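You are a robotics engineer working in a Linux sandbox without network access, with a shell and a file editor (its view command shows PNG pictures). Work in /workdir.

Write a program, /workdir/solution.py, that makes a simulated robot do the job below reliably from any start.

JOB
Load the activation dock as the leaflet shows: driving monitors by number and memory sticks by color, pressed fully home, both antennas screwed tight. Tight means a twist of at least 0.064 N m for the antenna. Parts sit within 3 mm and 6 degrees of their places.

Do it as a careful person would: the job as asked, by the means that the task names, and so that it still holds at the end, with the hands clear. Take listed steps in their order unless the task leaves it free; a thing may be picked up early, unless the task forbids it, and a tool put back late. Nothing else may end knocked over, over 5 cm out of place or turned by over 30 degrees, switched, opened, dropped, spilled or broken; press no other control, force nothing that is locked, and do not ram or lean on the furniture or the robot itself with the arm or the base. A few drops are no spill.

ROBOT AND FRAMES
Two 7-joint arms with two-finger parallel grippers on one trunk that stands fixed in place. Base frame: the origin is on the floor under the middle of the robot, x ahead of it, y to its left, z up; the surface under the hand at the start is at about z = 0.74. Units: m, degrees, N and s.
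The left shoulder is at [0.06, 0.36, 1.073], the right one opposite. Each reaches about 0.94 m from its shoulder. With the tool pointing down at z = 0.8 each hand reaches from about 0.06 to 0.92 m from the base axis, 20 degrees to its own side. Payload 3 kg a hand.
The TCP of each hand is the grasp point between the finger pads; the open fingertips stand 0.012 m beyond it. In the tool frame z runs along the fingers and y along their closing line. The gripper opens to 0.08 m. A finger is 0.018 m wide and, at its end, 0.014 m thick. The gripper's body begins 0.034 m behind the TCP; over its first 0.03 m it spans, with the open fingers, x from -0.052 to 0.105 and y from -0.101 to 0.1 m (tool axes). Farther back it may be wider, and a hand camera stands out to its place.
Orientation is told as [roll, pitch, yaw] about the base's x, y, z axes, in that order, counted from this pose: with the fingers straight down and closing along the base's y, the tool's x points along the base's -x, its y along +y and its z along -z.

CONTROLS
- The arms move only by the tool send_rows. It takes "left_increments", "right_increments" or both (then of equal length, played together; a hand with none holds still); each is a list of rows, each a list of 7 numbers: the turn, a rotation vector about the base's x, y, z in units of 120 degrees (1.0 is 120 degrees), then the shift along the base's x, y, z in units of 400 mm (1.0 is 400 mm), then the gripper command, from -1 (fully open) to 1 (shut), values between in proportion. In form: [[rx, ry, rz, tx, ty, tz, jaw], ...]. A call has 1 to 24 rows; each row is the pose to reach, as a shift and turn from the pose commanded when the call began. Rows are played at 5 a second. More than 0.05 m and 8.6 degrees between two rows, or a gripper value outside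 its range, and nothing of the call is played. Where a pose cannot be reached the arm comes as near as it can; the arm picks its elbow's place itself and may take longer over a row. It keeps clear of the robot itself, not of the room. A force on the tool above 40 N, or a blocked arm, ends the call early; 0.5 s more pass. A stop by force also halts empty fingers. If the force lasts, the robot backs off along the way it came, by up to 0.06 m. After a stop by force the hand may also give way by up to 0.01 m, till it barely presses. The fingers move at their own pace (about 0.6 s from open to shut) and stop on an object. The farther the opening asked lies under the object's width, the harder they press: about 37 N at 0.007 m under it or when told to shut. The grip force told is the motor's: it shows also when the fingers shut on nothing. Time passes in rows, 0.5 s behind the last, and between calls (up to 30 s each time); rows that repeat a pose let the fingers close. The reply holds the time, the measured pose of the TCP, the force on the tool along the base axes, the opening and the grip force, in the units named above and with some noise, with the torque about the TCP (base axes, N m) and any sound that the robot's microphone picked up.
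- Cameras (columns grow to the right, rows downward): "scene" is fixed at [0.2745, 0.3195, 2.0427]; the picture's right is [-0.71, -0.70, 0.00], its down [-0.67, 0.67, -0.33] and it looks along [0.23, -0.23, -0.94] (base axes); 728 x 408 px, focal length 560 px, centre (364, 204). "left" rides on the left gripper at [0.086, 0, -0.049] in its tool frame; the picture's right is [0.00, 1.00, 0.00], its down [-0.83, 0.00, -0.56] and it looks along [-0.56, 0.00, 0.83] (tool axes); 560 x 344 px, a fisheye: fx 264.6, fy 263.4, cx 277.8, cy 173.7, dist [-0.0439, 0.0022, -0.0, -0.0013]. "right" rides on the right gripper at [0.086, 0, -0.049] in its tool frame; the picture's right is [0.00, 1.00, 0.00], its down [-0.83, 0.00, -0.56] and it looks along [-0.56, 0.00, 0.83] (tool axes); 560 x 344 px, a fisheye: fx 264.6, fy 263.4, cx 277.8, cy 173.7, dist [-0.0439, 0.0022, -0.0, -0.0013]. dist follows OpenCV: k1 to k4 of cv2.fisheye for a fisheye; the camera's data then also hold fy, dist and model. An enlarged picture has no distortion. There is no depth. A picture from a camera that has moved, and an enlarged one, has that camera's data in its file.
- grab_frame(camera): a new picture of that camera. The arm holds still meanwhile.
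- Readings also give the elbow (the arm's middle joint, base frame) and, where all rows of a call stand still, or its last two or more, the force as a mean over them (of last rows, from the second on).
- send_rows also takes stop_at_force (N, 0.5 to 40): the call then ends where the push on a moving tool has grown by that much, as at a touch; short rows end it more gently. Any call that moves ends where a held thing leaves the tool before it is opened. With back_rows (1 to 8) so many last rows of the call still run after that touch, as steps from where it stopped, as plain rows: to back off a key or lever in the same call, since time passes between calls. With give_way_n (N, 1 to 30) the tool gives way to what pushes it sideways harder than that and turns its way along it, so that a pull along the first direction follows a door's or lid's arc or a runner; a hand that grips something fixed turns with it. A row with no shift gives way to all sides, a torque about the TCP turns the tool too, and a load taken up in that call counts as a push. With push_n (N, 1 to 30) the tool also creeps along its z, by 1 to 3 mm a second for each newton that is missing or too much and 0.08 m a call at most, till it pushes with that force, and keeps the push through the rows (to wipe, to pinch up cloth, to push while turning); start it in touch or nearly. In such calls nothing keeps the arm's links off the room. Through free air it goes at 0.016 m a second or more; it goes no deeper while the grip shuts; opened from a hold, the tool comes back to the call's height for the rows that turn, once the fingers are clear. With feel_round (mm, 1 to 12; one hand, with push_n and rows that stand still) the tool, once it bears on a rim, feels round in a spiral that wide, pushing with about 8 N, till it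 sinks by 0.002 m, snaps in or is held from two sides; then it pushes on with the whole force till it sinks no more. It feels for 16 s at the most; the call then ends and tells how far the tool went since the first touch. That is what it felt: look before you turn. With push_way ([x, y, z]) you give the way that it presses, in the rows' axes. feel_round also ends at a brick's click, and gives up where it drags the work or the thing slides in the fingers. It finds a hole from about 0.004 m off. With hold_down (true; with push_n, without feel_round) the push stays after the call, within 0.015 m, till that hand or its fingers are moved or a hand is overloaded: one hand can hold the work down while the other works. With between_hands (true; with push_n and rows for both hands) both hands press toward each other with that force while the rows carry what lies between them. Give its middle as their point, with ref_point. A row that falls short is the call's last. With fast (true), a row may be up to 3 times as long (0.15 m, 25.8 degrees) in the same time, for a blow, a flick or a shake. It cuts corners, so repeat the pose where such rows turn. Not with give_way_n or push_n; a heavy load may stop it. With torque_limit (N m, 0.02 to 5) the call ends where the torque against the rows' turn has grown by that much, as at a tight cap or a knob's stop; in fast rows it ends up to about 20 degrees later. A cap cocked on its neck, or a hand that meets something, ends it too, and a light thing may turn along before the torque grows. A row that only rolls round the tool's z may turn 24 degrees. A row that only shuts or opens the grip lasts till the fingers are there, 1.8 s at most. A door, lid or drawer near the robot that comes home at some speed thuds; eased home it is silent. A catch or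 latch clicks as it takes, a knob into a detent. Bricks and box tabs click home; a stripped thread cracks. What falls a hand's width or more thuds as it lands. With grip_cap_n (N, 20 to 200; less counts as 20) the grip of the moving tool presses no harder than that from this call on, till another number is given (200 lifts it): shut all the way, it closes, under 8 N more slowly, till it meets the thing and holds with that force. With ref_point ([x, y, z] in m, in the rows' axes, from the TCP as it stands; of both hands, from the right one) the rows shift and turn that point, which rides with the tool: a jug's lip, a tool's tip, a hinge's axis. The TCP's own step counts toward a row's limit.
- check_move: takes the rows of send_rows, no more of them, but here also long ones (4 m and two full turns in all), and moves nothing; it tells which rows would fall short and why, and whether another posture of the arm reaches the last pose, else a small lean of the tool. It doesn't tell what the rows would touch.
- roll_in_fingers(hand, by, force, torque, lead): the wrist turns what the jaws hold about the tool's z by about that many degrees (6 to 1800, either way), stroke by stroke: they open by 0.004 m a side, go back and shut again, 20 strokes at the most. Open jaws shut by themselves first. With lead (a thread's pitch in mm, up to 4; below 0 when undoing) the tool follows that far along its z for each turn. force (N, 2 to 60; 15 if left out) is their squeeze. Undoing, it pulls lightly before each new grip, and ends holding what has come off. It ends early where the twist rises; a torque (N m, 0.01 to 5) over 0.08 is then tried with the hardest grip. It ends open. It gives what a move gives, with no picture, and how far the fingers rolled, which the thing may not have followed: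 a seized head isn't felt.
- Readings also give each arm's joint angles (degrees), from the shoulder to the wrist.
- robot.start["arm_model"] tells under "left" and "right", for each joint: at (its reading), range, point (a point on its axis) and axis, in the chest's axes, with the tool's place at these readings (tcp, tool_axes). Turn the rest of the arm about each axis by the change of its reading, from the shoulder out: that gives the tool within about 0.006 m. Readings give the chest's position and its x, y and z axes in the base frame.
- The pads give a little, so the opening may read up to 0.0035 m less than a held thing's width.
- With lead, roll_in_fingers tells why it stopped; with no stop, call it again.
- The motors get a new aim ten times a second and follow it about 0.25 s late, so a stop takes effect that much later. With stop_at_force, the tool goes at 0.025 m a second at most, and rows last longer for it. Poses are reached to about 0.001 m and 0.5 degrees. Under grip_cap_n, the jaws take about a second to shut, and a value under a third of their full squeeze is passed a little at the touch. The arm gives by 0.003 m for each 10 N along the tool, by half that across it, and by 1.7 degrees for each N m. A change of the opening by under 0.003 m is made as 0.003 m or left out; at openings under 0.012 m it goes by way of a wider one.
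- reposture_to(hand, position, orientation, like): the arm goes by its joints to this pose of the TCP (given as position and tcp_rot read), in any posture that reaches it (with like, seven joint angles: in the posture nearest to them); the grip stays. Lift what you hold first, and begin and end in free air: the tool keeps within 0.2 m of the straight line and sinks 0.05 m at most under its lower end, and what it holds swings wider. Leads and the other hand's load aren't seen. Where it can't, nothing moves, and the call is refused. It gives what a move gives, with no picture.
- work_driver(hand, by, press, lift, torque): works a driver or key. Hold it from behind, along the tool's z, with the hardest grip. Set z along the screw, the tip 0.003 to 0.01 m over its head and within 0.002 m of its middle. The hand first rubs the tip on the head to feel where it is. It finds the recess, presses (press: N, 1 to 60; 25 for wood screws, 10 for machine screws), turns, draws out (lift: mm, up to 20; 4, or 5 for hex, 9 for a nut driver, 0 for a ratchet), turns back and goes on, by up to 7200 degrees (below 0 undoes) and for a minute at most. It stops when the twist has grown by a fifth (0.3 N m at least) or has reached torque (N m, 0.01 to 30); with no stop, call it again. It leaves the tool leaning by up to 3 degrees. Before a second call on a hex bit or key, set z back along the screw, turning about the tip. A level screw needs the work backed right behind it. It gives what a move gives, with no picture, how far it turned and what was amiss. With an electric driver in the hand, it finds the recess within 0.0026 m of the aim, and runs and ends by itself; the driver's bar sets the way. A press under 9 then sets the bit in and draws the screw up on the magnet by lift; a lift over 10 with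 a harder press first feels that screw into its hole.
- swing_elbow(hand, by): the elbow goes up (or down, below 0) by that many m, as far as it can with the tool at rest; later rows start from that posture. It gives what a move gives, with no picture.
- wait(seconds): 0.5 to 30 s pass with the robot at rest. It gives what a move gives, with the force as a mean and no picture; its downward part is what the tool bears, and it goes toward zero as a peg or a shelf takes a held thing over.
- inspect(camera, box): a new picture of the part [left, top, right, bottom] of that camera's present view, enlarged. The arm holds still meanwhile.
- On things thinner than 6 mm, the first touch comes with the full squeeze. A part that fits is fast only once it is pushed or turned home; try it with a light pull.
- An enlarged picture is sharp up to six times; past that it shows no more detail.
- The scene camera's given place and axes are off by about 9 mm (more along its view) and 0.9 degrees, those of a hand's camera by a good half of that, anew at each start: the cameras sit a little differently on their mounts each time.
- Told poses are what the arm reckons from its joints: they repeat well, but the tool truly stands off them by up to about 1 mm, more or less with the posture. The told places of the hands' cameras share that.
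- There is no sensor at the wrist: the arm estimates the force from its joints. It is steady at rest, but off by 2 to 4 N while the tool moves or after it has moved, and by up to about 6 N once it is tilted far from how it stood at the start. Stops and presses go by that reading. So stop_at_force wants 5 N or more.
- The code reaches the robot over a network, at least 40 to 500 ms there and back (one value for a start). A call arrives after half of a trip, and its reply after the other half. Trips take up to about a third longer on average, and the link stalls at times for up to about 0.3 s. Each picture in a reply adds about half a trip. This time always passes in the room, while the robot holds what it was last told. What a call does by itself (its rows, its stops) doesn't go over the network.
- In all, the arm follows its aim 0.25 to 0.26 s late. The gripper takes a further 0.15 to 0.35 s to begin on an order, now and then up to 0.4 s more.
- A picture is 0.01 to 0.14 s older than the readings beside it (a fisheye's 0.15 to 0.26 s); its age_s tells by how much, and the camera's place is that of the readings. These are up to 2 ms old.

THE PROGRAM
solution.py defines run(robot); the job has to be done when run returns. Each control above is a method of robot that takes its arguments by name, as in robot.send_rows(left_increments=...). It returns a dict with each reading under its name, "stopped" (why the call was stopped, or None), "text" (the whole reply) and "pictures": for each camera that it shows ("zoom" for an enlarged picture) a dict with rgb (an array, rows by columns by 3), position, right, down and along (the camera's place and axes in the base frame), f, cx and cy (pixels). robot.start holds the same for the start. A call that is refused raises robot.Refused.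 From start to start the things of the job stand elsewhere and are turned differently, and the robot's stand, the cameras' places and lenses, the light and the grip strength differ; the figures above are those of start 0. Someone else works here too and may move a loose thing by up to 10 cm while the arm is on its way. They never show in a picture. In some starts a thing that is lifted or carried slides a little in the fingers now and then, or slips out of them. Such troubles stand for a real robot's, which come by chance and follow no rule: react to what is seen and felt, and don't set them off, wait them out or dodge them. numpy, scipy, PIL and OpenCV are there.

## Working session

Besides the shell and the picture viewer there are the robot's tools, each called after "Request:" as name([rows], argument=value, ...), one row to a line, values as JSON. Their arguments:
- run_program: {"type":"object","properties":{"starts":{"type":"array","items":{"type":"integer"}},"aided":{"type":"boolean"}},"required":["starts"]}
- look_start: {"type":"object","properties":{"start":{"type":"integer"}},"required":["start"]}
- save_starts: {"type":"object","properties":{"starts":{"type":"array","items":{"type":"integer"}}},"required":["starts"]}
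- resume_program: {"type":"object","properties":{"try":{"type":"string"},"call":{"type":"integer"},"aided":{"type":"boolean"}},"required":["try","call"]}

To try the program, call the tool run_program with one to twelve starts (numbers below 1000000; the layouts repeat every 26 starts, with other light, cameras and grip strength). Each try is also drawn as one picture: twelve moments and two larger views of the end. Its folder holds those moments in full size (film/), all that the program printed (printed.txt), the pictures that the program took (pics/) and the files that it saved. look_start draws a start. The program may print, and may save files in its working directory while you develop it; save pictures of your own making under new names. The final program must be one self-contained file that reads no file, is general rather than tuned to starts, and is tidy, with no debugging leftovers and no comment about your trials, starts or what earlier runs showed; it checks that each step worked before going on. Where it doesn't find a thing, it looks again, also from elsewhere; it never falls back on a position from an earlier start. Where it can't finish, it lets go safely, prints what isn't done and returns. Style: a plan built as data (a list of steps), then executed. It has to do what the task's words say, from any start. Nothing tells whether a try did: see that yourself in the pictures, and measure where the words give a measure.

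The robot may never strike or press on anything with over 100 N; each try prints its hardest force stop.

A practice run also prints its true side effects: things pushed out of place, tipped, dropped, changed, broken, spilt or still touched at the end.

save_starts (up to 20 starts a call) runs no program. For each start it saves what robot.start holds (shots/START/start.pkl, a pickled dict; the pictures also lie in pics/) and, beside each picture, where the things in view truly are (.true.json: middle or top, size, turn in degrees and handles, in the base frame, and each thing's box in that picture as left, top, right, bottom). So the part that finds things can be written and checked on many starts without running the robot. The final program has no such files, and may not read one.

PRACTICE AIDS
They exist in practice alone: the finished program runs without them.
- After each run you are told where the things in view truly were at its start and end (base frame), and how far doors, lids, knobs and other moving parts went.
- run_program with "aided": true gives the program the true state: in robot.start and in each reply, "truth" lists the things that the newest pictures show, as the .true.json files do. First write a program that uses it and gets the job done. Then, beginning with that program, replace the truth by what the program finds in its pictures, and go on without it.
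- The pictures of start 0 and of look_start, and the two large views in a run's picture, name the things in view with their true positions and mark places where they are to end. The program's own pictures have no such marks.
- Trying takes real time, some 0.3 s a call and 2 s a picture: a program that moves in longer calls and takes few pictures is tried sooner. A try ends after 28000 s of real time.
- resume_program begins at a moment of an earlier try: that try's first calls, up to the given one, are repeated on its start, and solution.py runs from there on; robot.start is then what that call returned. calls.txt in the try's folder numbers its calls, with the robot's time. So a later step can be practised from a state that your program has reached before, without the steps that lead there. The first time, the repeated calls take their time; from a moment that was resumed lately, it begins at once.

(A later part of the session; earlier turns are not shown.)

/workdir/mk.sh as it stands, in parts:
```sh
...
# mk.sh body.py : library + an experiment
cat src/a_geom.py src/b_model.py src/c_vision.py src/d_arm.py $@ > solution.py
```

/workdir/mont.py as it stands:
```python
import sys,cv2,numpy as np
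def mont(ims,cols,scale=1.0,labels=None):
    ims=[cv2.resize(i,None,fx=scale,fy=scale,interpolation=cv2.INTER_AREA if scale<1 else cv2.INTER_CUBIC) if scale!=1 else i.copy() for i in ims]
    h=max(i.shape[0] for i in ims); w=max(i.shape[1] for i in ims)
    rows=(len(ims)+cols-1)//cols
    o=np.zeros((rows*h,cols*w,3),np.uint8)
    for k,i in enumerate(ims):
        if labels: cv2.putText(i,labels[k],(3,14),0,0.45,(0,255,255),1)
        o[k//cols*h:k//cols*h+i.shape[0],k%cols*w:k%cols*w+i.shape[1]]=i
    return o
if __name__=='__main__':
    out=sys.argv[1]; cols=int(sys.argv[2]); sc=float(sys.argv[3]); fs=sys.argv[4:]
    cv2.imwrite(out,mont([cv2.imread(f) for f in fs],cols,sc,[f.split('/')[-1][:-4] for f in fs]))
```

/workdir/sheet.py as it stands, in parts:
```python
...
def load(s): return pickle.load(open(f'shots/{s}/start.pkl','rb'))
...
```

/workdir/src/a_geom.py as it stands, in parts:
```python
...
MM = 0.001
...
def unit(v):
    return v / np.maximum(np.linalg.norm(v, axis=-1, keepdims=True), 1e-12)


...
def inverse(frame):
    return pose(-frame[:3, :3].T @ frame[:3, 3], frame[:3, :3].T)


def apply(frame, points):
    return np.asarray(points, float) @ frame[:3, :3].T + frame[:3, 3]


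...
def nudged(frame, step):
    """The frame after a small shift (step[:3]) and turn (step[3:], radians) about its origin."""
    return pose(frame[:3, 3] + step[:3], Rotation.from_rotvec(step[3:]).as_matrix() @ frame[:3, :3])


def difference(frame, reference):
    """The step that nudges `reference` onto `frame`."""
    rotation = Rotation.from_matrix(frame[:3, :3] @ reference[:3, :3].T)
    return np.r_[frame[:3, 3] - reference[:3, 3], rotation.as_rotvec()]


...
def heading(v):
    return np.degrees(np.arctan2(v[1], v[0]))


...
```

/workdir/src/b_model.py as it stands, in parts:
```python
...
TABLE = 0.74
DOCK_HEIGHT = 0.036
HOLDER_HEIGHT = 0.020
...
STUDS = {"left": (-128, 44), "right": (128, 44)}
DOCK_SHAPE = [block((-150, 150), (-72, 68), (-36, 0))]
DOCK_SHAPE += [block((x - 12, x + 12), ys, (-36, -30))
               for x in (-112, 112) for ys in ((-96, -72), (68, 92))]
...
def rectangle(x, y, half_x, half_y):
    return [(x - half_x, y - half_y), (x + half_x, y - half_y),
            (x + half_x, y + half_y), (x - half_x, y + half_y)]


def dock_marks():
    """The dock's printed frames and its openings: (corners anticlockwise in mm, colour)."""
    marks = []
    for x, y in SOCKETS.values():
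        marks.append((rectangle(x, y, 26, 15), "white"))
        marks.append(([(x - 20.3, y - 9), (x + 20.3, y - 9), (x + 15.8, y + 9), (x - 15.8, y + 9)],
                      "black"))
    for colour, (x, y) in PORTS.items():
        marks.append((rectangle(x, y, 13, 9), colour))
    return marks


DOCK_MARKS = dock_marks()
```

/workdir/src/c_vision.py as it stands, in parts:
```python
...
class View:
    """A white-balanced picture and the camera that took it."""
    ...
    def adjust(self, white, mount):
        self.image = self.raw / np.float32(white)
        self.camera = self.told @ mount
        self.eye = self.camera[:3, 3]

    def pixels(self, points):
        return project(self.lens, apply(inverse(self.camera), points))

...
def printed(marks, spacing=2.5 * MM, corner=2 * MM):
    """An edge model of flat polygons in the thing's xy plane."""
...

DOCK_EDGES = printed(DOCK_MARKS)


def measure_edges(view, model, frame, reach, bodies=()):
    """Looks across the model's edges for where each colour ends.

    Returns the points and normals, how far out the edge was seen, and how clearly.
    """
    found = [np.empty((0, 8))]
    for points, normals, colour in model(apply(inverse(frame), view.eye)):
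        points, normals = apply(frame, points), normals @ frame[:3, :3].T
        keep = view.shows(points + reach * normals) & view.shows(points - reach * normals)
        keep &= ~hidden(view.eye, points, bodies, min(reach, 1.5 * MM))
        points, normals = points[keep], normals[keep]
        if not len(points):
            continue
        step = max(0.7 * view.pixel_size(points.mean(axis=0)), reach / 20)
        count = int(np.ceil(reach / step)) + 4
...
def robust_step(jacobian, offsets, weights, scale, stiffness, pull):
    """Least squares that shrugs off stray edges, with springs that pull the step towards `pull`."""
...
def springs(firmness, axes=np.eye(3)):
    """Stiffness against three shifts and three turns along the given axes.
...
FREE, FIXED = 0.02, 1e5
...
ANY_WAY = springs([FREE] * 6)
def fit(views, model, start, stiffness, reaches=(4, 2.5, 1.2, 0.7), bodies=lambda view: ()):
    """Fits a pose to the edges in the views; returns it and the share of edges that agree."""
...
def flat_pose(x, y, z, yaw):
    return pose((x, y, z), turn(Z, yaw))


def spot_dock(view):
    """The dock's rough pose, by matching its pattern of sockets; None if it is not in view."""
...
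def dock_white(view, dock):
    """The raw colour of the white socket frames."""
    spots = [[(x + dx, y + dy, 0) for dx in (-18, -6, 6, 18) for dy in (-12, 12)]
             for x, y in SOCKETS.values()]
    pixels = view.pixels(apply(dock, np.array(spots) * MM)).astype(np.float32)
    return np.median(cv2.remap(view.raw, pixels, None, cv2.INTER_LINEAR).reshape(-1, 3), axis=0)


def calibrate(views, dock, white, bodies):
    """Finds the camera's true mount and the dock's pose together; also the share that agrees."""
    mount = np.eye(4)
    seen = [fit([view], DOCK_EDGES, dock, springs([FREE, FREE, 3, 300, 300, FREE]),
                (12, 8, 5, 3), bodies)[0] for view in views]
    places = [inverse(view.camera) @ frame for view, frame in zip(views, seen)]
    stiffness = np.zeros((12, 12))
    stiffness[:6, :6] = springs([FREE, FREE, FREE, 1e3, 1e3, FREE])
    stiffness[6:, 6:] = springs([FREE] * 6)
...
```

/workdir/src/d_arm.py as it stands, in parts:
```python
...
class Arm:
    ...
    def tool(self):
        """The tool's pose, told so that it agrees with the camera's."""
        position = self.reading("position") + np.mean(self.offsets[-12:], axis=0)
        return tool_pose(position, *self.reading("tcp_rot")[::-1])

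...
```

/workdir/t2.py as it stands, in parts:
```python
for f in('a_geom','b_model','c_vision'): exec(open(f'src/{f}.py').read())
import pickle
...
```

```bash
cd /workdir; cat > t3.py <<'E'
for f in('a_geom','b_model','c_vision'): exec(open(f'src/{f}.py').read())
import pickle
from mont import mont
from scipy.optimize import least_squares
np.set_printoptions(suppress=True,linewidth=200)
def segs(d,w):
    a1,a2,b1,b2,yb,yc,xo,yb2=d; out=[]
    h=w/2
    for s in(-1,1):
        out+=[((a1+xo,s*(h+2),a2),(a1+xo,s*(h+yb-1),a2),(0,0,1)),((a1+xo,s*(h+yb),a2),(b1+xo,s*(h+yb2),b2),(0,s,0)),
              ((b1+xo,s*(h+yc),b2),(-b1+xo,s*(h+yc),b2),(0,s,0)),((-b1+xo,s*(h+2),b2),(-b1+xo,s*(h+yc-1),b2),(-1,0,-1))]
    return out
def model(S):
    def edges(eye):
        P=[];N=[]
        for a,b,o in S:
            a=np.array(a)*MM;b=np.array(b)*MM; n=unit(np.cross(a-eye,b-eye)); n*=np.sign(n@o)
            for t in np.linspace(0.12,0.88,8): P.append(a+t*(b-a)); N.append(n)
        yield np.array(P),np.array(N),'black'
    return edges
data=[];ims=[]
for run in('009_start4','009_start32'):
    L=pickle.load(open(f'runs/{run}/log.pkl','rb'))
    for s in('left','right'):
        V=[View(l[2]) for l in L if l[0]=='dock' and l[1]==s]
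        d=spot_dock(V[0]); d,a=fit(V[:1],DOCK_EDGES,d,springs([FREE,FREE,3,300,300,FREE]),(6,3,2)); w=dock_white(V[0],d)
        for v in V: v.adjust(w,np.eye(4))
        D,m,a=calibrate(V,d,w,lambda v:())
        print(run,s,(D[:3,3]*1000).round(2),round(heading(D[:3,0]),2),D[:2,2].round(4),(difference(m,np.eye(4))*1000).round(2),a)
        print('   ',[ (difference(fit([v],DOCK_EDGES,D,springs([FREE,FREE,FREE,1e3,1e3,FREE]),(2,1))[0],D)*1000).round(1)[[0,1,2,5]].tolist() for v in V])
        F=[(View(l[2],w,m),l[3]*1000) for l in L if l[0]=='fing' and l[1]==s]
        dd=np.array([9,8.5,10,-7.,8.3,7,0,8.3]); yo=np.zeros(3)
        for reach in(2.5,1.5,0.8,0.5):
            obs=[]
            for v,wd in F:
                P,N,o,wt=measure_edges(v,model(segs(dd,wd)),v.tool,reach*MM)
                if len(P)==64: obs.append((v,wd,apply(inverse(v.tool),P+N*o[:,None]),wt))
            def res(x):
                r=[]
                for v,wd,Q,wt in obs:
                    T=nudged(np.eye(4),np.r_[0,x[8]*MM,0,x[9]*MM,0,x[10]*MM])
                    eye=apply(inverse(v.tool@T),v.eye); P,N,_=next(model(segs(x[:8],wd))(eye)); r.append(((apply(inverse(T),Q)-P)*N).sum(1)/MM*wt)
                return np.r_[np.concatenate(r),(x[:8]-dd)*0.01,x[8:]*0.003]
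            r=least_squares(res,np.r_[dd,yo],loss='cauchy',f_scale=0.1*reach); dd=r.x[:8]; yo=r.x[8:]
        print('   pad',len(obs),dd.round(2),yo.round(2),np.median(abs(r.fun)).round(3),[f[1] for f in F])
        if s=='left':
          for v,wd in F:
            im=v.lens['rgb'][:,:,::-1].copy()
            for q in v.pixels(apply(v.tool,next(model(segs(dd,wd))(apply(inverse(v.tool),v.eye)))[0])): cv2.circle(im,(int(round(q[0])),int(round(q[1]))),1,(0,255,0),-1)
            ims.append(im)
cv2.imwrite('v/a.png',mont(ims[:3],3,0.9))
E
python3 t3.py
```

```text
009_start4 left [632.28  44.65 773.99] -90.04 [0.0002 0.001 ] [ 4.01 -0.63 -3.16  0.8  10.35 -2.09] 0.9830834628227814
    [[0.1, -0.0, 0.0, 0.1], [-0.1, 0.0, -0.0, 0.4], [-0.1, -0.2, 0.2, -0.2], [-0.1, 0.0, -0.0, -0.2], [0.0, -0.0, 0.1, 0.4], [0.0, 0.2, -0.2, 0.1], [0.0, -0.1, 0.1, -0.2], [-0.1, 0.2, 0.2, -0.2], [-0.0, -0.1, 0.1, -0.2], [-0.0, 0.0, 0.2, 0.1]]
   pad 3 [ 8.14  8.05  8.28 -7.25  8.13  6.73  2.64  8.07] [ 0.11 -1.    4.57] 0.036 [80.0, 40.0, 0.0]
009_start4 right [633.85  44.97 774.64] -90.02 [-0.0008  0.0003] [ -1.97   2.38   1.44 -12.46  -1.81  -0.77] 0.9623777565779165
    [[-0.2, -0.3, 0.2, -0.1], [-0.2, 0.1, 0.0, -0.7], [-0.1, -0.2, 0.4, -0.2], [-0.3, 0.4, 0.3, -0.5], [0.1, -0.0, 0.1, 0.1], [0.1, -0.1, 0.2, -0.2], [-0.0, 0.1, -0.2, 0.1], [-0.0, -0.1, 0.6, 0.5], [0.1, 0.2, 0.6, -0.6], [-0.1, -0.2, 0.5, 0.9]]
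   pad 3 [ 7.97  8.03  8.13 -7.21  8.12  6.71  2.4   8.06] [-0.03  0.32  1.55] 0.023 [80.0, 40.0, 0.0]
009_start32 left [632.42  45.59 774.11] -89.96 [-0.0002  0.    ] [  0.96  -0.16  -1.5  -11.47  -7.18   1.12] 0.9784680029903856
    [[0.0, 0.0, -0.1, -0.0], [-0.2, -0.0, 0.2, -0.2], [-0.0, 0.1, 0.2, 0.2], [-0.1, 0.3, -0.0, -0.4], [0.0, 0.2, 0.1, -0.0], [0.0, -0.0, -0.0, 0.1], [0.1, -0.1, 0.2, 0.3], [-0.1, 0.0, -0.1, 0.1], [0.1, -0.1, 0.1, -0.2], [-0.0, -0.1, 0.2, 0.1]]
   pad 3 [ 7.95  8.21  8.16 -7.14  8.16  6.75  2.7   8.11] [0.08 1.04 3.79] 0.026 [80.0, 40.0, 0.0]
009_start32 right [632.8   44.81 774.34] -89.98 [0.     0.0001] [ 1.52  0.7   0.99  9.47 -2.14  5.43] 0.9706272575528022
    [[-0.2, -0.3, 0.4, 0.2], [-0.0, 0.2, 0.1, -0.4], [0.1, -0.1, 0.1, 0.4], [-0.3, 0.3, 0.3, 0.4], [0.0, -0.0, -0.1, -0.2], [0.0, -0.2, 0.2, 0.3], [0.2, -0.2, 0.1, 0.3], [0.0, 0.2, 0.2, 0.6], [-0.0, -0.1, 0.0, -0.4], [-0.3, -0.0, 0.1, 0.5]]
   pad 3 [ 7.93  7.96  8.13 -7.42  8.16  6.74  2.54  8.09] [0.03 0.42 2.21] 0.023 [80.0, 40.0, 0.0]
```

View /workdir/v/a.png

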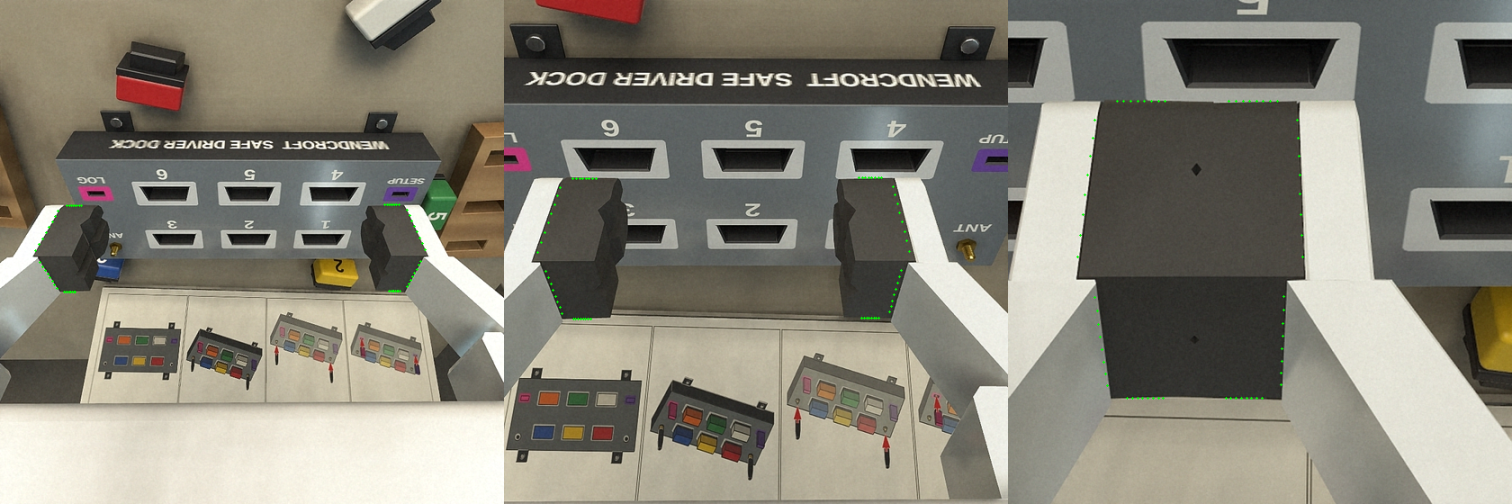

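```bash
cd /workdir; python3 - <<'E'
s=open('src/b_model.py').read()
s=s.replace('DOCK_HEIGHT = 0.036','DOCK_HEIGHT = 0.034').replace('(-36, 0)','(-34, 0)').replace('(-36, -30)','(-34, -30)')
s=s.replace('rectangle(x, y, 26, 15)','rectangle(x, y, 26.1, 15.1)').replace('(x - 20.3, y - 9), (x + 20.3, y - 9), (x + 15.8, y + 9), (x - 15.8, y + 9)','(x - 20.2, y - 9), (x + 20.2, y - 9), (x + 15.7, y + 9), (x - 15.7, y + 9)')
open('src/b_model.py','w').write(s)
s=open('src/c_vision.py').read()
s=s.replace('''DOCK_EDGES = printed(DOCK_MARKS)
''','''DOCK_EDGES = printed(DOCK_MARKS)


def pad_edges(eye):
    """An edge model of the dark pads of the open fingers, in the tool frame."""
    points, normals = [], []
    for side in (-1, 1):
        for a, b, outward in (((10.55, 42, 8.06), (10.55, 47, 8.06), Z),
                              ((10.55, 48.14, 8.06), (10.75, 48.08, -7.25), Y),
                              ((10.75, 46.73, -7.25), (-5.6, 46.73, -7.25), Y),
                              ((-5.6, 42, -7.25), (-5.6, 45.7, -7.25), -Z)):
            a, b, outward = (np.array(v) * (MM, side * MM, MM) for v in (a, b, outward))
            normal = unit(np.cross(a - eye, b - eye))
            points.extend(np.linspace(a, b, 14)[1:-1])
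            normals.extend([normal * np.sign(normal @ outward)] * 12)
    yield np.array(points), np.array(normals), "black"
''')
a=s.index('def calibrate(')
s=s[:a]+'''def calibrate(dock_views, pad_view, dock, white, bodies):
    """Finds the camera's true mount and the dock's pose together; also the share that agrees."""
    views = [pad_view, *dock_views]
    for view in views:
        view.adjust(white, np.eye(4))
    pads, _ = fit([pad_view], pad_edges, pad_view.tool, springs([FREE] * 3 + [30] * 3),
                  (12, 8, 5, 3, 1.5))
    mount = inverse(pad_view.told) @ pad_view.tool @ inverse(pads) @ pad_view.told
    stiffness = np.zeros((12, 12))
    stiffness[:6, :6] = springs([FREE, FREE, 100, 1e4, 1e4, FREE])
    stiffness[6:, 6:] = ANY_WAY
    for reach in np.array([8, 6, 4, 2.5, 1.5, 1.2]) * MM:
        rows = []
        for view in views:
            view.adjust(white, mount)
            on_dock = view is not pad_view
            points, normals, offsets, weights = (
                measure_edges(view, DOCK_EDGES, dock, reach, bodies(view)) if on_dock
                else measure_edges(view, pad_edges, view.tool, reach / 2))
            axes = view.camera[:3, :3]
            rows.append(np.c_[on_dock * np.c_[normals, np.cross(points - dock[:3, 3], normals)],
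                              -normals @ axes, -np.cross(points - view.eye, normals) @ axes,
                              offsets, weights * (1 if on_dock else 10)])
        rows = np.vstack(rows)
        level = flat_pose(*dock[:2, 3], TABLE + DOCK_HEIGHT, heading(dock[:3, 0]))
        step = robust_step(rows[:, :12], rows[:, 12], rows[:, 13], 0.35 * reach, stiffness,
                           np.r_[difference(level, dock), np.zeros(6)])
        dock, mount = nudged(dock, step[:6]), mount @ nudged(np.eye(4), step[6:])
    agree = np.abs(rows[:, :12] @ step - rows[:, 12]) < 0.6 * MM
    return dock, mount, np.average(agree, weights=rows[:, 13] + 0.1)
'''
open('src/c_vision.py','w').write(s)
E
cat > t4.py <<'E'
for f in('a_geom','b_model','c_vision'): exec(open(f'src/{f}.py').read())
import pickle
np.set_printoptions(suppress=True,linewidth=200)
for run in('009_start4','009_start32'):
    L=pickle.load(open(f'runs/{run}/log.pkl','rb'))
    for s in('left','right'):
        V=[View(l[2]) for l in L if l[0]=='dock' and l[1]==s]; F=[View(l[2]) for l in L if l[0]=='fing' and l[1]==s][0]
        d=spot_dock(V[0]); d,a=fit(V[:1],DOCK_EDGES,d,springs([FREE,FREE,3,300,300,FREE]),(6,3,2)); w=dock_white(V[0],d)
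        for sub in(range(10),[0],[0,4],[0,7],[0,4,7]):
            D,m,a=calibrate([V[i] for i in sub],F,d,w,lambda v:())
            print(run,s,len(sub),(D[:3,3]*1000).round(2),round(heading(D[:3,0]),2),(difference(m,np.eye(4))*1000).round(1),round(a,2))
E
python3 t4.py
```

```text
009_start4 left 10 [632.28  44.63 773.98] -90.02 [ 3.9 -0.5 -3.2  1.4 10.6 -2.2] 0.99
009_start4 left 1 [630.02  44.82 774.03] -87.73 [ -6.8  -4.  -10.9   9.   48.3 -35.4] 0.83
009_start4 left 2 [632.51  44.94 773.98] -89.8 [ 3.6 -0.4 -3.2  2.5 12.7 -4.9] 0.99
009_start4 left 2 [632.32  44.68 774.  ] -89.98 [ 3.8 -0.5 -3.5  1.9 11.8 -2.9] 0.97
009_start4 left 3 [632.33  44.72 774.  ] -89.97 [ 3.9 -0.4 -3.1  2.2 11.  -3. ] 0.99
009_start4 right 10 [633.87  44.97 774.42] -90.03 [ -1.9   2.3   1.4 -12.4  -2.2  -0.6] 0.97
009_start4 right 1 [633.79  44.63 774.02] -90.04 [ -1.6   2.4   1.1 -10.7  -4.1  -0.3] 0.99
009_start4 right 2 [634.11  44.93 774.08] -90.03 [ -1.8   2.3   1.3 -12.   -2.8  -0.3] 0.98
009_start4 right 2 [633.87  45.01 774.13] -89.94 [ -1.9   2.3   1.3 -11.9  -1.9  -1.5] 0.99
009_start4 right 3 [633.92  44.96 774.17] -89.97 [ -1.9   2.3   1.4 -11.8  -1.7  -1.1] 0.98
009_start32 left 10 [632.43  45.58 774.09] -89.95 [  0.9   0.1  -1.6 -10.4  -7.1   1. ] 0.99
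009_start32 left 1 [632.84  45.73 774.  ] -89.84 [  0.7   0.1  -1.5 -10.9  -5.8  -0.7] 1.0
009_start32 left 2 [632.65  45.81 774.01] -89.85 [  0.7   0.2  -1.6 -10.3  -5.7  -0.5] 1.0
009_start32 left 2 [632.49  45.58 773.99] -89.88 [ 0.9  0.2 -1.6 -9.6 -6.9 -0.1] 1.0
009_start32 left 3 [632.42  45.64 774.02] -89.96 [  1.    0.2  -1.5 -10.1  -7.3   1.1] 1.0
009_start32 right 10 [632.81  44.81 774.16] -89.98 [ 1.5  0.6  1.1  9.3 -2.2  5.4] 0.99
009_start32 right 1 [632.82  44.6  774.01] -89.91 [ 1.6  0.6  1.1  9.9 -2.9  4.8] 1.0
009_start32 right 2 [632.85  44.82 774.01] -89.92 [ 1.5  0.6  1.1  9.6 -1.9  4.5] 1.0
009_start32 right 2 [632.79  44.9  774.04] -89.87 [ 1.4  0.6  1.1  9.5 -1.4  4. ] 1.0
009_start32 right 3 [632.79  44.9  774.03] -89.88 [ 1.4  0.6  1.1  9.5 -1.4  3.9] 1.0
```

```bash
cd /workdir && ls && wc -l src/* && cat src/a_geom.py src/b_model.py
```

```text
ba.py
body.py
cols.py
docks.json
docks.py
dv.py
fitdims.py
lib0.py
mk.sh
mont.py
pics
runs
sheet.py
shots
solution.py
src
start0
t1.py
t2.py
t3.py
t4.py
tr.py
v
  133 src/a_geom.py
   65 src/b_model.py
  285 src/c_vision.py
  148 src/d_arm.py
  631 total
"""Load the activation dock: six driving monitors, two memory sticks, two antennas.

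The hand cameras are calibrated on the dock. Every part is found by fitting its shape to
close-up pictures, and every grasp is chosen for reach and for clearance from all known things.
Lengths are in metres, angles in degrees, poses are 4 x 4 matrices in the base frame.
"""
import itertools
from dataclasses import dataclass, field

import cv2
import numpy as np
from scipy.spatial import ConvexHull
from scipy.spatial.transform import Rotation

# ---------------------------------------------------------------- geometry

MM = 0.001
X, Y, Z = np.eye(3)


def unit(v):
    return v / np.maximum(np.linalg.norm(v, axis=-1, keepdims=True), 1e-12)


def turn(axis, degrees):
    return Rotation.from_rotvec(unit(np.asarray(axis, float)) * np.radians(degrees)).as_matrix()


def pose(position=(0, 0, 0), rotation=np.eye(3)):
    result = np.eye(4)
    result[:3, :3], result[:3, 3] = rotation, position
    return result


def inverse(frame):
    return pose(-frame[:3, :3].T @ frame[:3, 3], frame[:3, :3].T)


def apply(frame, points):
    return np.asarray(points, float) @ frame[:3, :3].T + frame[:3, 3]


def shifted(frame, shift):
    return pose(frame[:3, 3] + shift, frame[:3, :3])


def turned(frame, axis, degrees, about=None):
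    """The frame turned about a base-frame axis through its origin, or through `about`."""
    about = frame[:3, 3] if about is None else about
    rotation = turn(axis, degrees)
    return pose(about + rotation @ (frame[:3, 3] - about), rotation @ frame[:3, :3])


def nudged(frame, step):
    """The frame after a small shift (step[:3]) and turn (step[3:], radians) about its origin."""
    return pose(frame[:3, 3] + step[:3], Rotation.from_rotvec(step[3:]).as_matrix() @ frame[:3, :3])


def difference(frame, reference):
    """The step that nudges `reference` onto `frame`."""
    rotation = Rotation.from_matrix(frame[:3, :3] @ reference[:3, :3].T)
    return np.r_[frame[:3, 3] - reference[:3, 3], rotation.as_rotvec()]


def gap(frame, reference):
    """Distance and angle between two poses."""
    step = difference(frame, reference)
    return np.linalg.norm(step[:3]), np.degrees(np.linalg.norm(step[3:]))


def angle_between(a, b):
    return np.degrees(np.arccos(np.clip(unit(a) @ unit(b), -1, 1)))


def heading(v):
    return np.degrees(np.arctan2(v[1], v[0]))


def wrapped(degrees):
    return (degrees + 180) % 360 - 180


class Piece:
    """A convex solid: the hull of some corners (given in mm), rounded off by a radius."""

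    def __init__(self, corners, radius=0.0, colour=None):
        self.corners = np.array(corners, float) * MM
        self.radius = radius * MM
        self.colour = colour
        self.planes = np.unique(ConvexHull(self.corners).equations.round(7), axis=0)
        self.planes[:, 3] -= self.radius

    def distance(self, points):
        """How far each point lies outside (a lower bound; below 0 inside)."""
        return (points @ self.planes[:, :3].T + self.planes[:, 3]).max(axis=-1)

    def crossing(self, eye, points, margin=0.0):
        """Where the rays from the eye to the points enter, in ray lengths; inf where they miss."""
        height = self.planes[:, :3] @ eye + self.planes[:, 3] - margin
        slope = (points - eye) @ self.planes[:, :3].T
        at = -height / np.where(np.abs(slope) < 1e-12, 1e-12, slope)
        enter = np.where(slope < 0, at, -np.inf).max(axis=1)
        leave = np.where(slope >= 0, at, np.inf).min(axis=1)
        return np.where((enter < leave) & (leave > 0), enter, np.inf)

    def outline(self, eye, spacing):
        """Points along the silhouette seen from the eye, with their outward normals."""
        middle = self.corners.mean(axis=0)
        along = unit(middle - eye)
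        across = unit(np.cross(along, np.eye(3)[np.argmin(np.abs(along))]))
        local = (self.corners - eye) @ np.array([across, np.cross(along, across), along]).T
        flat = (1000 * local[:, :2] / local[:, 2:]).astype(np.float32)
        ring = self.corners[cv2.convexHull(flat, returnPoints=False)[:, 0]]
        points, normals = [np.empty((0, 3))], [np.empty((0, 3))]
        for a, b in zip(ring, np.roll(ring, -1, axis=0)):
            normal = np.cross(a - eye, b - eye)
            count = int(round(np.linalg.norm(normal) / np.linalg.norm(a - eye) / spacing))
            normal = unit(normal) * np.sign(normal @ (a - middle))
            share = (np.arange(count)[:, None] + 0.5) / max(count, 1)
            points.append(a + share * (b - a) + self.radius * normal)
            normals.append(np.tile(normal, (count, 1)))
        return np.vstack(points), np.vstack(normals)


def block(xs, ys, zs, radius=0.0, colour=None):
    spans = [(low + radius, high - radius) for low, high in (xs, ys, zs)]
    return Piece(list(itertools.product(*spans)), radius, colour)


def lathe(levels, colour=None, sides=16):
    """A solid of revolution about z from (z, radius) pairs."""
    angles = np.arange(sides) * 2 * np.pi / sides
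    return Piece([(r * np.cos(a), r * np.sin(a), z) for z, r in levels for a in angles], 0, colour)


# ---------------------------------------------------------------- the things

TABLE = 0.74
DOCK_HEIGHT = 0.034
HOLDER_HEIGHT = 0.020
PLUG_DEPTH = 0.012

# Hue (degrees) and least saturation of each colour, after balancing on the dock's white.
COLOURS = {"red": (0, 0.42), "orange": (22, 0.60), "yellow": (47, 0.42), "green": (131, 0.22),
           "blue": (220, 0.28), "purple": (268, 0.24), "pink": (334, 0.36), "wood": (30, 0.29)}


def obd_plug():
    corners = [(side * (half - inset), y - np.sign(y) * inset, z) for side in (-1, 1)
               for half, y in ((19, -8), (15, 8)) for z, inset in ((-8, 0), (-18.7, 0), (-20, 0.9))]
    return Piece(corners, 0, "black")


def monitor_shape(colour):
    """x along its length, y towards the narrow side of the plug, z up."""
    return [block((-23, 23), (-12, 12), (-2, 20), 3, colour),
            block((-23, 23), (-12, 12), (-8, -2), 0.7, "black"), obd_plug()]


def stick_shape(colour):
    return [block((-9.5, 9.5), (-4.5, 4.5), (-13, 25), 2, colour),
            block((-6, 6), (-2.25, 2.25), (-25, -13))]


def antenna_shape():
    return [lathe([(-21, 6.5), (9, 6.5), (29, 4.5), (31, 3)], "black"), lathe([(-31, 5), (-21, 5)])]


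HOLDER_SHAPE = [block((-53, 53), (-90, 90), (-10, 10), 0, "wood")]

# The dock's origin is on its top face, amid the sockets; x runs right and y back.
SOCKETS = {1: (-70, 33), 2: (0, 33), 3: (70, 33), 4: (-70, -33), 5: (0, -33), 6: (70, -33)}
PORTS = {"purple": (-128, -33), "pink": (128, -33)}
STUDS = {"left": (-128, 44), "right": (128, 44)}
DOCK_SHAPE = [block((-150, 150), (-72, 68), (-34, 0))]
DOCK_SHAPE += [block((x - 12, x + 12), ys, (-34, -30))
               for x in (-112, 112) for ys in ((-96, -72), (68, 92))]
DOCK_SHAPE += [block((x - 5, x + 5), (y - 5, y + 5), (0, 12)) for x, y in STUDS.values()]


def rectangle(x, y, half_x, half_y):
    return [(x - half_x, y - half_y), (x + half_x, y - half_y),
            (x + half_x, y + half_y), (x - half_x, y + half_y)]


def dock_marks():
    """The dock's printed frames and its openings: (corners anticlockwise in mm, colour)."""
    marks = []
    for x, y in SOCKETS.values():
        marks.append((rectangle(x, y, 26.1, 15.1), "white"))
        marks.append(([(x - 20.2, y - 9), (x + 20.2, y - 9), (x + 15.7, y + 9), (x - 15.7, y + 9)],
                      "black"))
    for colour, (x, y) in PORTS.items():
        marks.append((rectangle(x, y, 13, 9), colour))
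    return marks


DOCK_MARKS = dock_marks()
```

```bash
cd /workdir && cat src/c_vision.py
```

```text
# ---------------------------------------------------------------- pictures

# The told place of a hand camera in the tool frame (x right, y down, z along the view).
CAMERA = pose((0.086, 0, -0.0493), turn(Y, -34.23) @ turn(Z, 90))


def ramp(value, low, high):
    return np.clip((value - low) / (high - low), 0, 1)


def likeness(rgb, colour):
    """From 0 to 1, how well white-balanced pixels match a named colour."""
    shape = rgb.shape[:-1]
    hsv = cv2.cvtColor(np.ascontiguousarray(rgb, np.float32).reshape(-1, 1, 3), cv2.COLOR_RGB2HSV)
    hue, saturation, value = (hsv[:, 0, channel].reshape(shape) for channel in range(3))
    if colour == "black":
        return ramp(value, 0.62, 0.22)
    if colour == "white":
        return ramp(rgb.min(axis=-1), 0.40, 1.0) * ramp(saturation, 0.30, 0.10)
    wanted, least = COLOURS[colour]
    slack = 11 if wanted < 60 else 16
    match = ramp(np.abs(wrapped(hue - wanted)), slack + 5, slack - 5) * ramp(value, 0.10, 0.22)
    match *= ramp(saturation, least - 0.12, least + 0.12)
    return match * ramp(saturation, 0.68, 0.56) if colour == "wood" else match


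class View:
    """A white-balanced picture and the camera that took it."""

    def __init__(self, picture, white=180.0, mount=np.eye(4)):
        self.lens = picture
        axes = np.array([picture["right"], picture["down"], picture["along"]], float).T
        self.told = pose(picture["position"], Rotation.from_matrix(axes).as_matrix())
        self.tool = self.told @ inverse(CAMERA)
        self.raw = cv2.GaussianBlur(picture["rgb"].astype(np.float32), (0, 0), 0.8)
        self.adjust(white, mount)

    def adjust(self, white, mount):
        self.image = self.raw / np.float32(white)
        self.camera = self.told @ mount
        self.eye = self.camera[:3, 3]

    def pixels(self, points):
        return project(self.lens, apply(inverse(self.camera), points))

    def shows(self, points, border=2):
        height, width = self.image.shape[:2]
        pixels = self.pixels(points)
        return ((pixels >= border) & (pixels < (width - border, height - border))).all(axis=-1)

    def colours(self, points):
        """The colours seen towards an (m, n, 3) array of points."""
        pixels = self.pixels(points).astype(np.float32)
        return cv2.remap(self.image, pixels, None, cv2.INTER_LINEAR, borderMode=cv2.BORDER_REPLICATE)

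    def pixel_size(self, point):
        return np.linalg.norm(point - self.eye) / self.lens["f"]


def project(lens, local):
    """Pixels of points given in the camera's own frame."""
    if lens.get("model") == "fisheye":
        radius = np.maximum(np.hypot(local[..., 0], local[..., 1]), 1e-9)
        theta = np.arctan2(radius, local[..., 2])
        bent = theta * (1 + sum(k * np.minimum(theta, 1.3) ** (2 * i + 2)
                                for i, k in enumerate(lens["dist"])))
        flat = local[..., :2] * (bent / radius)[..., None]
    else:
        flat = local[..., :2] / np.maximum(local[..., 2:], 1e-3)
    return flat * (lens["f"], lens.get("fy", lens["f"])) + (lens["cx"], lens["cy"])


def plane_grid(frame, half_x, half_y, spacing):
    """Points of the frame's xy plane, laid out like a picture with x to the right and y up."""
    xs = np.arange(-round(half_x / spacing), round(half_x / spacing) + 1) * spacing
    ys = np.arange(round(half_y / spacing), -round(half_y / spacing) - 1, -1) * spacing
    return apply(frame, np.stack(np.broadcast_arrays(xs[None, :], ys[:, None], 0.0), axis=-1))


def hidden(eye, points, bodies, margin=0.0):
    """Which points lie behind one of the bodies, each a (pose, pieces) pair."""
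    mask = np.zeros(len(points), bool)
    for frame, pieces in bodies:
        back = inverse(frame)
        for piece in pieces:
            mask |= piece.crossing(apply(back, eye), apply(back, points), margin) < 1
    return mask


# ---------------------------------------------------------------- fitting shapes to edges

def silhouette(pieces, spacing=1.2 * MM):
    """An edge model: for an eye in the thing's frame, it yields (points, normals, colour)."""
    def edges(eye):
        for piece in pieces:
            if piece.colour is None:
                continue
            points, normals = piece.outline(eye, spacing)
            keep = np.ones(len(points), bool)
            for other in pieces:
                if other is not piece:
                    at = other.crossing(eye, points + 0.4 * MM * normals)
                    keep &= np.isinf(at) if other.colour == piece.colour else at > 1
            yield points[keep], normals[keep], piece.colour
    return edges


def printed(marks, spacing=2.5 * MM, corner=2 * MM):
    """An edge model of flat polygons in the thing's xy plane."""
    samples = {}
    for corners, colour in marks:
        corners = np.c_[np.array(corners, float) * MM, np.zeros(len(corners))]
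        for a, b in zip(corners, np.roll(corners, -1, axis=0)):
            length, way = np.linalg.norm(b - a), unit(b - a)
            along = np.linspace(corner, length - corner, max(2, int(length / spacing)))
            samples.setdefault(colour, []).extend((a + s * way, way) for s in along)
    samples = {colour: np.array(pairs) for colour, pairs in samples.items()}

    def edges(eye):
        for colour, pairs in samples.items():
            points, ways = pairs[:, 0], pairs[:, 1]
            yield points, unit(np.cross(ways, eye - points)), colour
    return edges


DOCK_EDGES = printed(DOCK_MARKS)


def pad_edges(eye):
    """An edge model of the dark pads of the open fingers, in the tool frame."""
    points, normals = [], []
    for side in (-1, 1):
        for a, b, outward in (((10.55, 42, 8.06), (10.55, 47, 8.06), Z),
                              ((10.55, 48.14, 8.06), (10.75, 48.08, -7.25), Y),
                              ((10.75, 46.73, -7.25), (-5.6, 46.73, -7.25), Y),
                              ((-5.6, 42, -7.25), (-5.6, 45.7, -7.25), -Z)):
            a, b, outward = (np.array(v) * (MM, side * MM, MM) for v in (a, b, outward))
            normal = unit(np.cross(a - eye, b - eye))
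            points.extend(np.linspace(a, b, 14)[1:-1])
            normals.extend([normal * np.sign(normal @ outward)] * 12)
    yield np.array(points), np.array(normals), "black"


def measure_edges(view, model, frame, reach, bodies=()):
    """Looks across the model's edges for where each colour ends.

    Returns the points and normals, how far out the edge was seen, and how clearly.
    """
    found = [np.empty((0, 8))]
    for points, normals, colour in model(apply(inverse(frame), view.eye)):
        points, normals = apply(frame, points), normals @ frame[:3, :3].T
        keep = view.shows(points + reach * normals) & view.shows(points - reach * normals)
        keep &= ~hidden(view.eye, points, bodies, min(reach, 1.5 * MM))
        points, normals = points[keep], normals[keep]
        if not len(points):
            continue
        step = max(0.7 * view.pixel_size(points.mean(axis=0)), reach / 20)
        count = int(np.ceil(reach / step)) + 4
        offsets = np.arange(-count, count + 1) * step
        strip = points[:, None] + offsets[None, :, None] * normals[:, None]
        aside = 1.5 * step * unit(np.cross(normals, points - view.eye))[:, None]
        profile = sum(view.colours(strip + k * aside) for k in (-1, 0, 1)) / 3
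        drop = cv2.filter2D(likeness(profile, colour).astype(np.float32), -1,
                            np.float32([[1, 2.2, 2, 0, -2, -2.2, -1]]) / 5.2)
        peak = 4 + (drop * (1 - 0.4 * (offsets / offsets[-1]) ** 2))[:, 4:-4].argmax(axis=1)
        index = np.arange(len(peak))
        window = profile[index[:, None], peak[:, None] + np.arange(-4, 5)]
        contrast = unit(window[:, 0] - window[:, -1])
        slope = np.maximum(-(np.diff(window, axis=1) * contrast[:, None]).sum(axis=2), 1e-6) ** 2
        fine = slope @ np.arange(-3.5, 4) / slope.sum(axis=1)
        found.append(np.c_[points, normals, offsets[peak] + fine * step,
                           ramp(drop[index, peak], 0.03, 0.18)])
    found = np.vstack(found)
    return found[:, :3], found[:, 3:6], found[:, 6], found[:, 7]


def robust_step(jacobian, offsets, weights, scale, stiffness, pull):
    """Least squares that shrugs off stray edges, with springs that pull the step towards `pull`."""
    step = np.zeros(jacobian.shape[1])
    for softness in (4, 2, 1, 1, 1):
        trust = weights / (1 + ((jacobian @ step - offsets) / (softness * scale)) ** 2) ** 2
        normal = jacobian.T @ (jacobian * trust[:, None]) + stiffness
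        step = np.linalg.solve(normal, jacobian.T @ (trust * offsets) + stiffness @ pull)
    return step


def springs(firmness, axes=np.eye(3)):
    """Stiffness against three shifts and three turns along the given axes.

    A firmness of 1 holds as one edge point would (for turns, one that is 20 mm out).
    """
    rotation = np.kron(np.eye(2), axes)
    return rotation @ np.diag(np.array(firmness) * np.repeat([1, 0.02 ** 2], 3)) @ rotation.T


FREE, FIXED = 0.02, 1e5
ON_A_LEVEL = springs([FREE, FREE, FIXED, FIXED, FIXED, FREE])
ANY_WAY = springs([FREE] * 6)


def fit(views, model, start, stiffness, reaches=(4, 2.5, 1.2, 0.7), bodies=lambda view: ()):
    """Fits a pose to the edges in the views; returns it and the share of edges that agree."""
    frame, agreement = start, 0.0
    for reach in np.array(reaches) * MM:
        measured = [measure_edges(view, model, frame, reach, bodies(view)) for view in views]
        points, normals, offsets, weights = (np.concatenate(part) for part in zip(*measured))
        if len(points) < 10:
            return start, 0.0
        jacobian = np.c_[normals, np.cross(points - frame[:3, 3], normals)]
        step = robust_step(jacobian, offsets, weights, 0.3 * reach, stiffness,
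                           difference(start, frame))
        frame = nudged(frame, step)
        agreement = np.mean(weights * (np.abs(jacobian @ step - offsets) < 0.5 * reach))
    return frame, agreement


# ---------------------------------------------------------------- the dock

def flat_pose(x, y, z, yaw):
    return pose((x, y, z), turn(Z, yaw))


def spot_dock(view):
    """The dock's rough pose, by matching its pattern of sockets; None if it is not in view."""
    spacing = 3 * MM
    grid = plane_grid(flat_pose(0.7, 0, TABLE + DOCK_HEIGHT, -90), 0.5, 0.35, spacing)
    grey = view.colours(grid).mean(axis=2)
    grey += 0.02 * (np.indices(grey.shape).sum(axis=0) % 2).astype(np.float32)
    pattern = np.full((441, 441), 0.5, np.float32)
    for corners, colour in DOCK_MARKS[:12]:
        cv2.fillConvexPoly(pattern, np.int32(np.round(np.array(corners) * (1, -1) + 220)),
                           float(colour == "white"))
    pattern = cv2.GaussianBlur(pattern, (0, 0), 2.5)
    best, found = 0.6, None
    for yaw in range(-40, 41, 2):
        local = plane_grid(flat_pose(0, 0, 0, -yaw), 0.111, 0.066, spacing)[..., :2] / MM
        template = cv2.remap(pattern, np.float32(local * (1, -1) + 220), None, cv2.INTER_LINEAR)
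        _, score, _, (column, row) = cv2.minMaxLoc(
            cv2.matchTemplate(grey, template, cv2.TM_CCOEFF_NORMED))
        if score > best:
            middle = grid[row + template.shape[0] // 2, column + template.shape[1] // 2]
            best, found = score, flat_pose(*middle, yaw - 90)
    return found


def dock_white(view, dock):
    """The raw colour of the white socket frames."""
    spots = [[(x + dx, y + dy, 0) for dx in (-18, -6, 6, 18) for dy in (-12, 12)]
             for x, y in SOCKETS.values()]
    pixels = view.pixels(apply(dock, np.array(spots) * MM)).astype(np.float32)
    return np.median(cv2.remap(view.raw, pixels, None, cv2.INTER_LINEAR).reshape(-1, 3), axis=0)


def calibrate(dock_views, pad_view, dock, white, bodies):
    """Finds the camera's true mount and the dock's pose together; also the share that agrees."""
    views = [pad_view, *dock_views]
    for view in views:
        view.adjust(white, np.eye(4))
    pads, _ = fit([pad_view], pad_edges, pad_view.tool, springs([FREE] * 3 + [30] * 3),
                  (12, 8, 5, 3, 1.5))
    mount = inverse(pad_view.told) @ pad_view.tool @ inverse(pads) @ pad_view.told
    stiffness = np.zeros((12, 12))
    stiffness[:6, :6] = springs([FREE, FREE, 100, 1e4, 1e4, FREE])
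    stiffness[6:, 6:] = ANY_WAY
    for reach in np.array([8, 6, 4, 2.5, 1.5, 1.2]) * MM:
        rows = []
        for view in views:
            view.adjust(white, mount)
            on_dock = view is not pad_view
            points, normals, offsets, weights = (
                measure_edges(view, DOCK_EDGES, dock, reach, bodies(view)) if on_dock
                else measure_edges(view, pad_edges, view.tool, reach / 2))
            axes = view.camera[:3, :3]
            rows.append(np.c_[on_dock * np.c_[normals, np.cross(points - dock[:3, 3], normals)],
                              -normals @ axes, -np.cross(points - view.eye, normals) @ axes,
                              offsets, weights * (1 if on_dock else 10)])
        rows = np.vstack(rows)
        level = flat_pose(*dock[:2, 3], TABLE + DOCK_HEIGHT, heading(dock[:3, 0]))
        step = robust_step(rows[:, :12], rows[:, 12], rows[:, 13], 0.35 * reach, stiffness,
                           np.r_[difference(level, dock), np.zeros(6)])
        dock, mount = nudged(dock, step[:6]), mount @ nudged(np.eye(4), step[6:])
    agree = np.abs(rows[:, :12] @ step - rows[:, 12]) < 0.6 * MM
    return dock, mount, np.average(agree, weights=rows[:, 13] + 0.1)
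```

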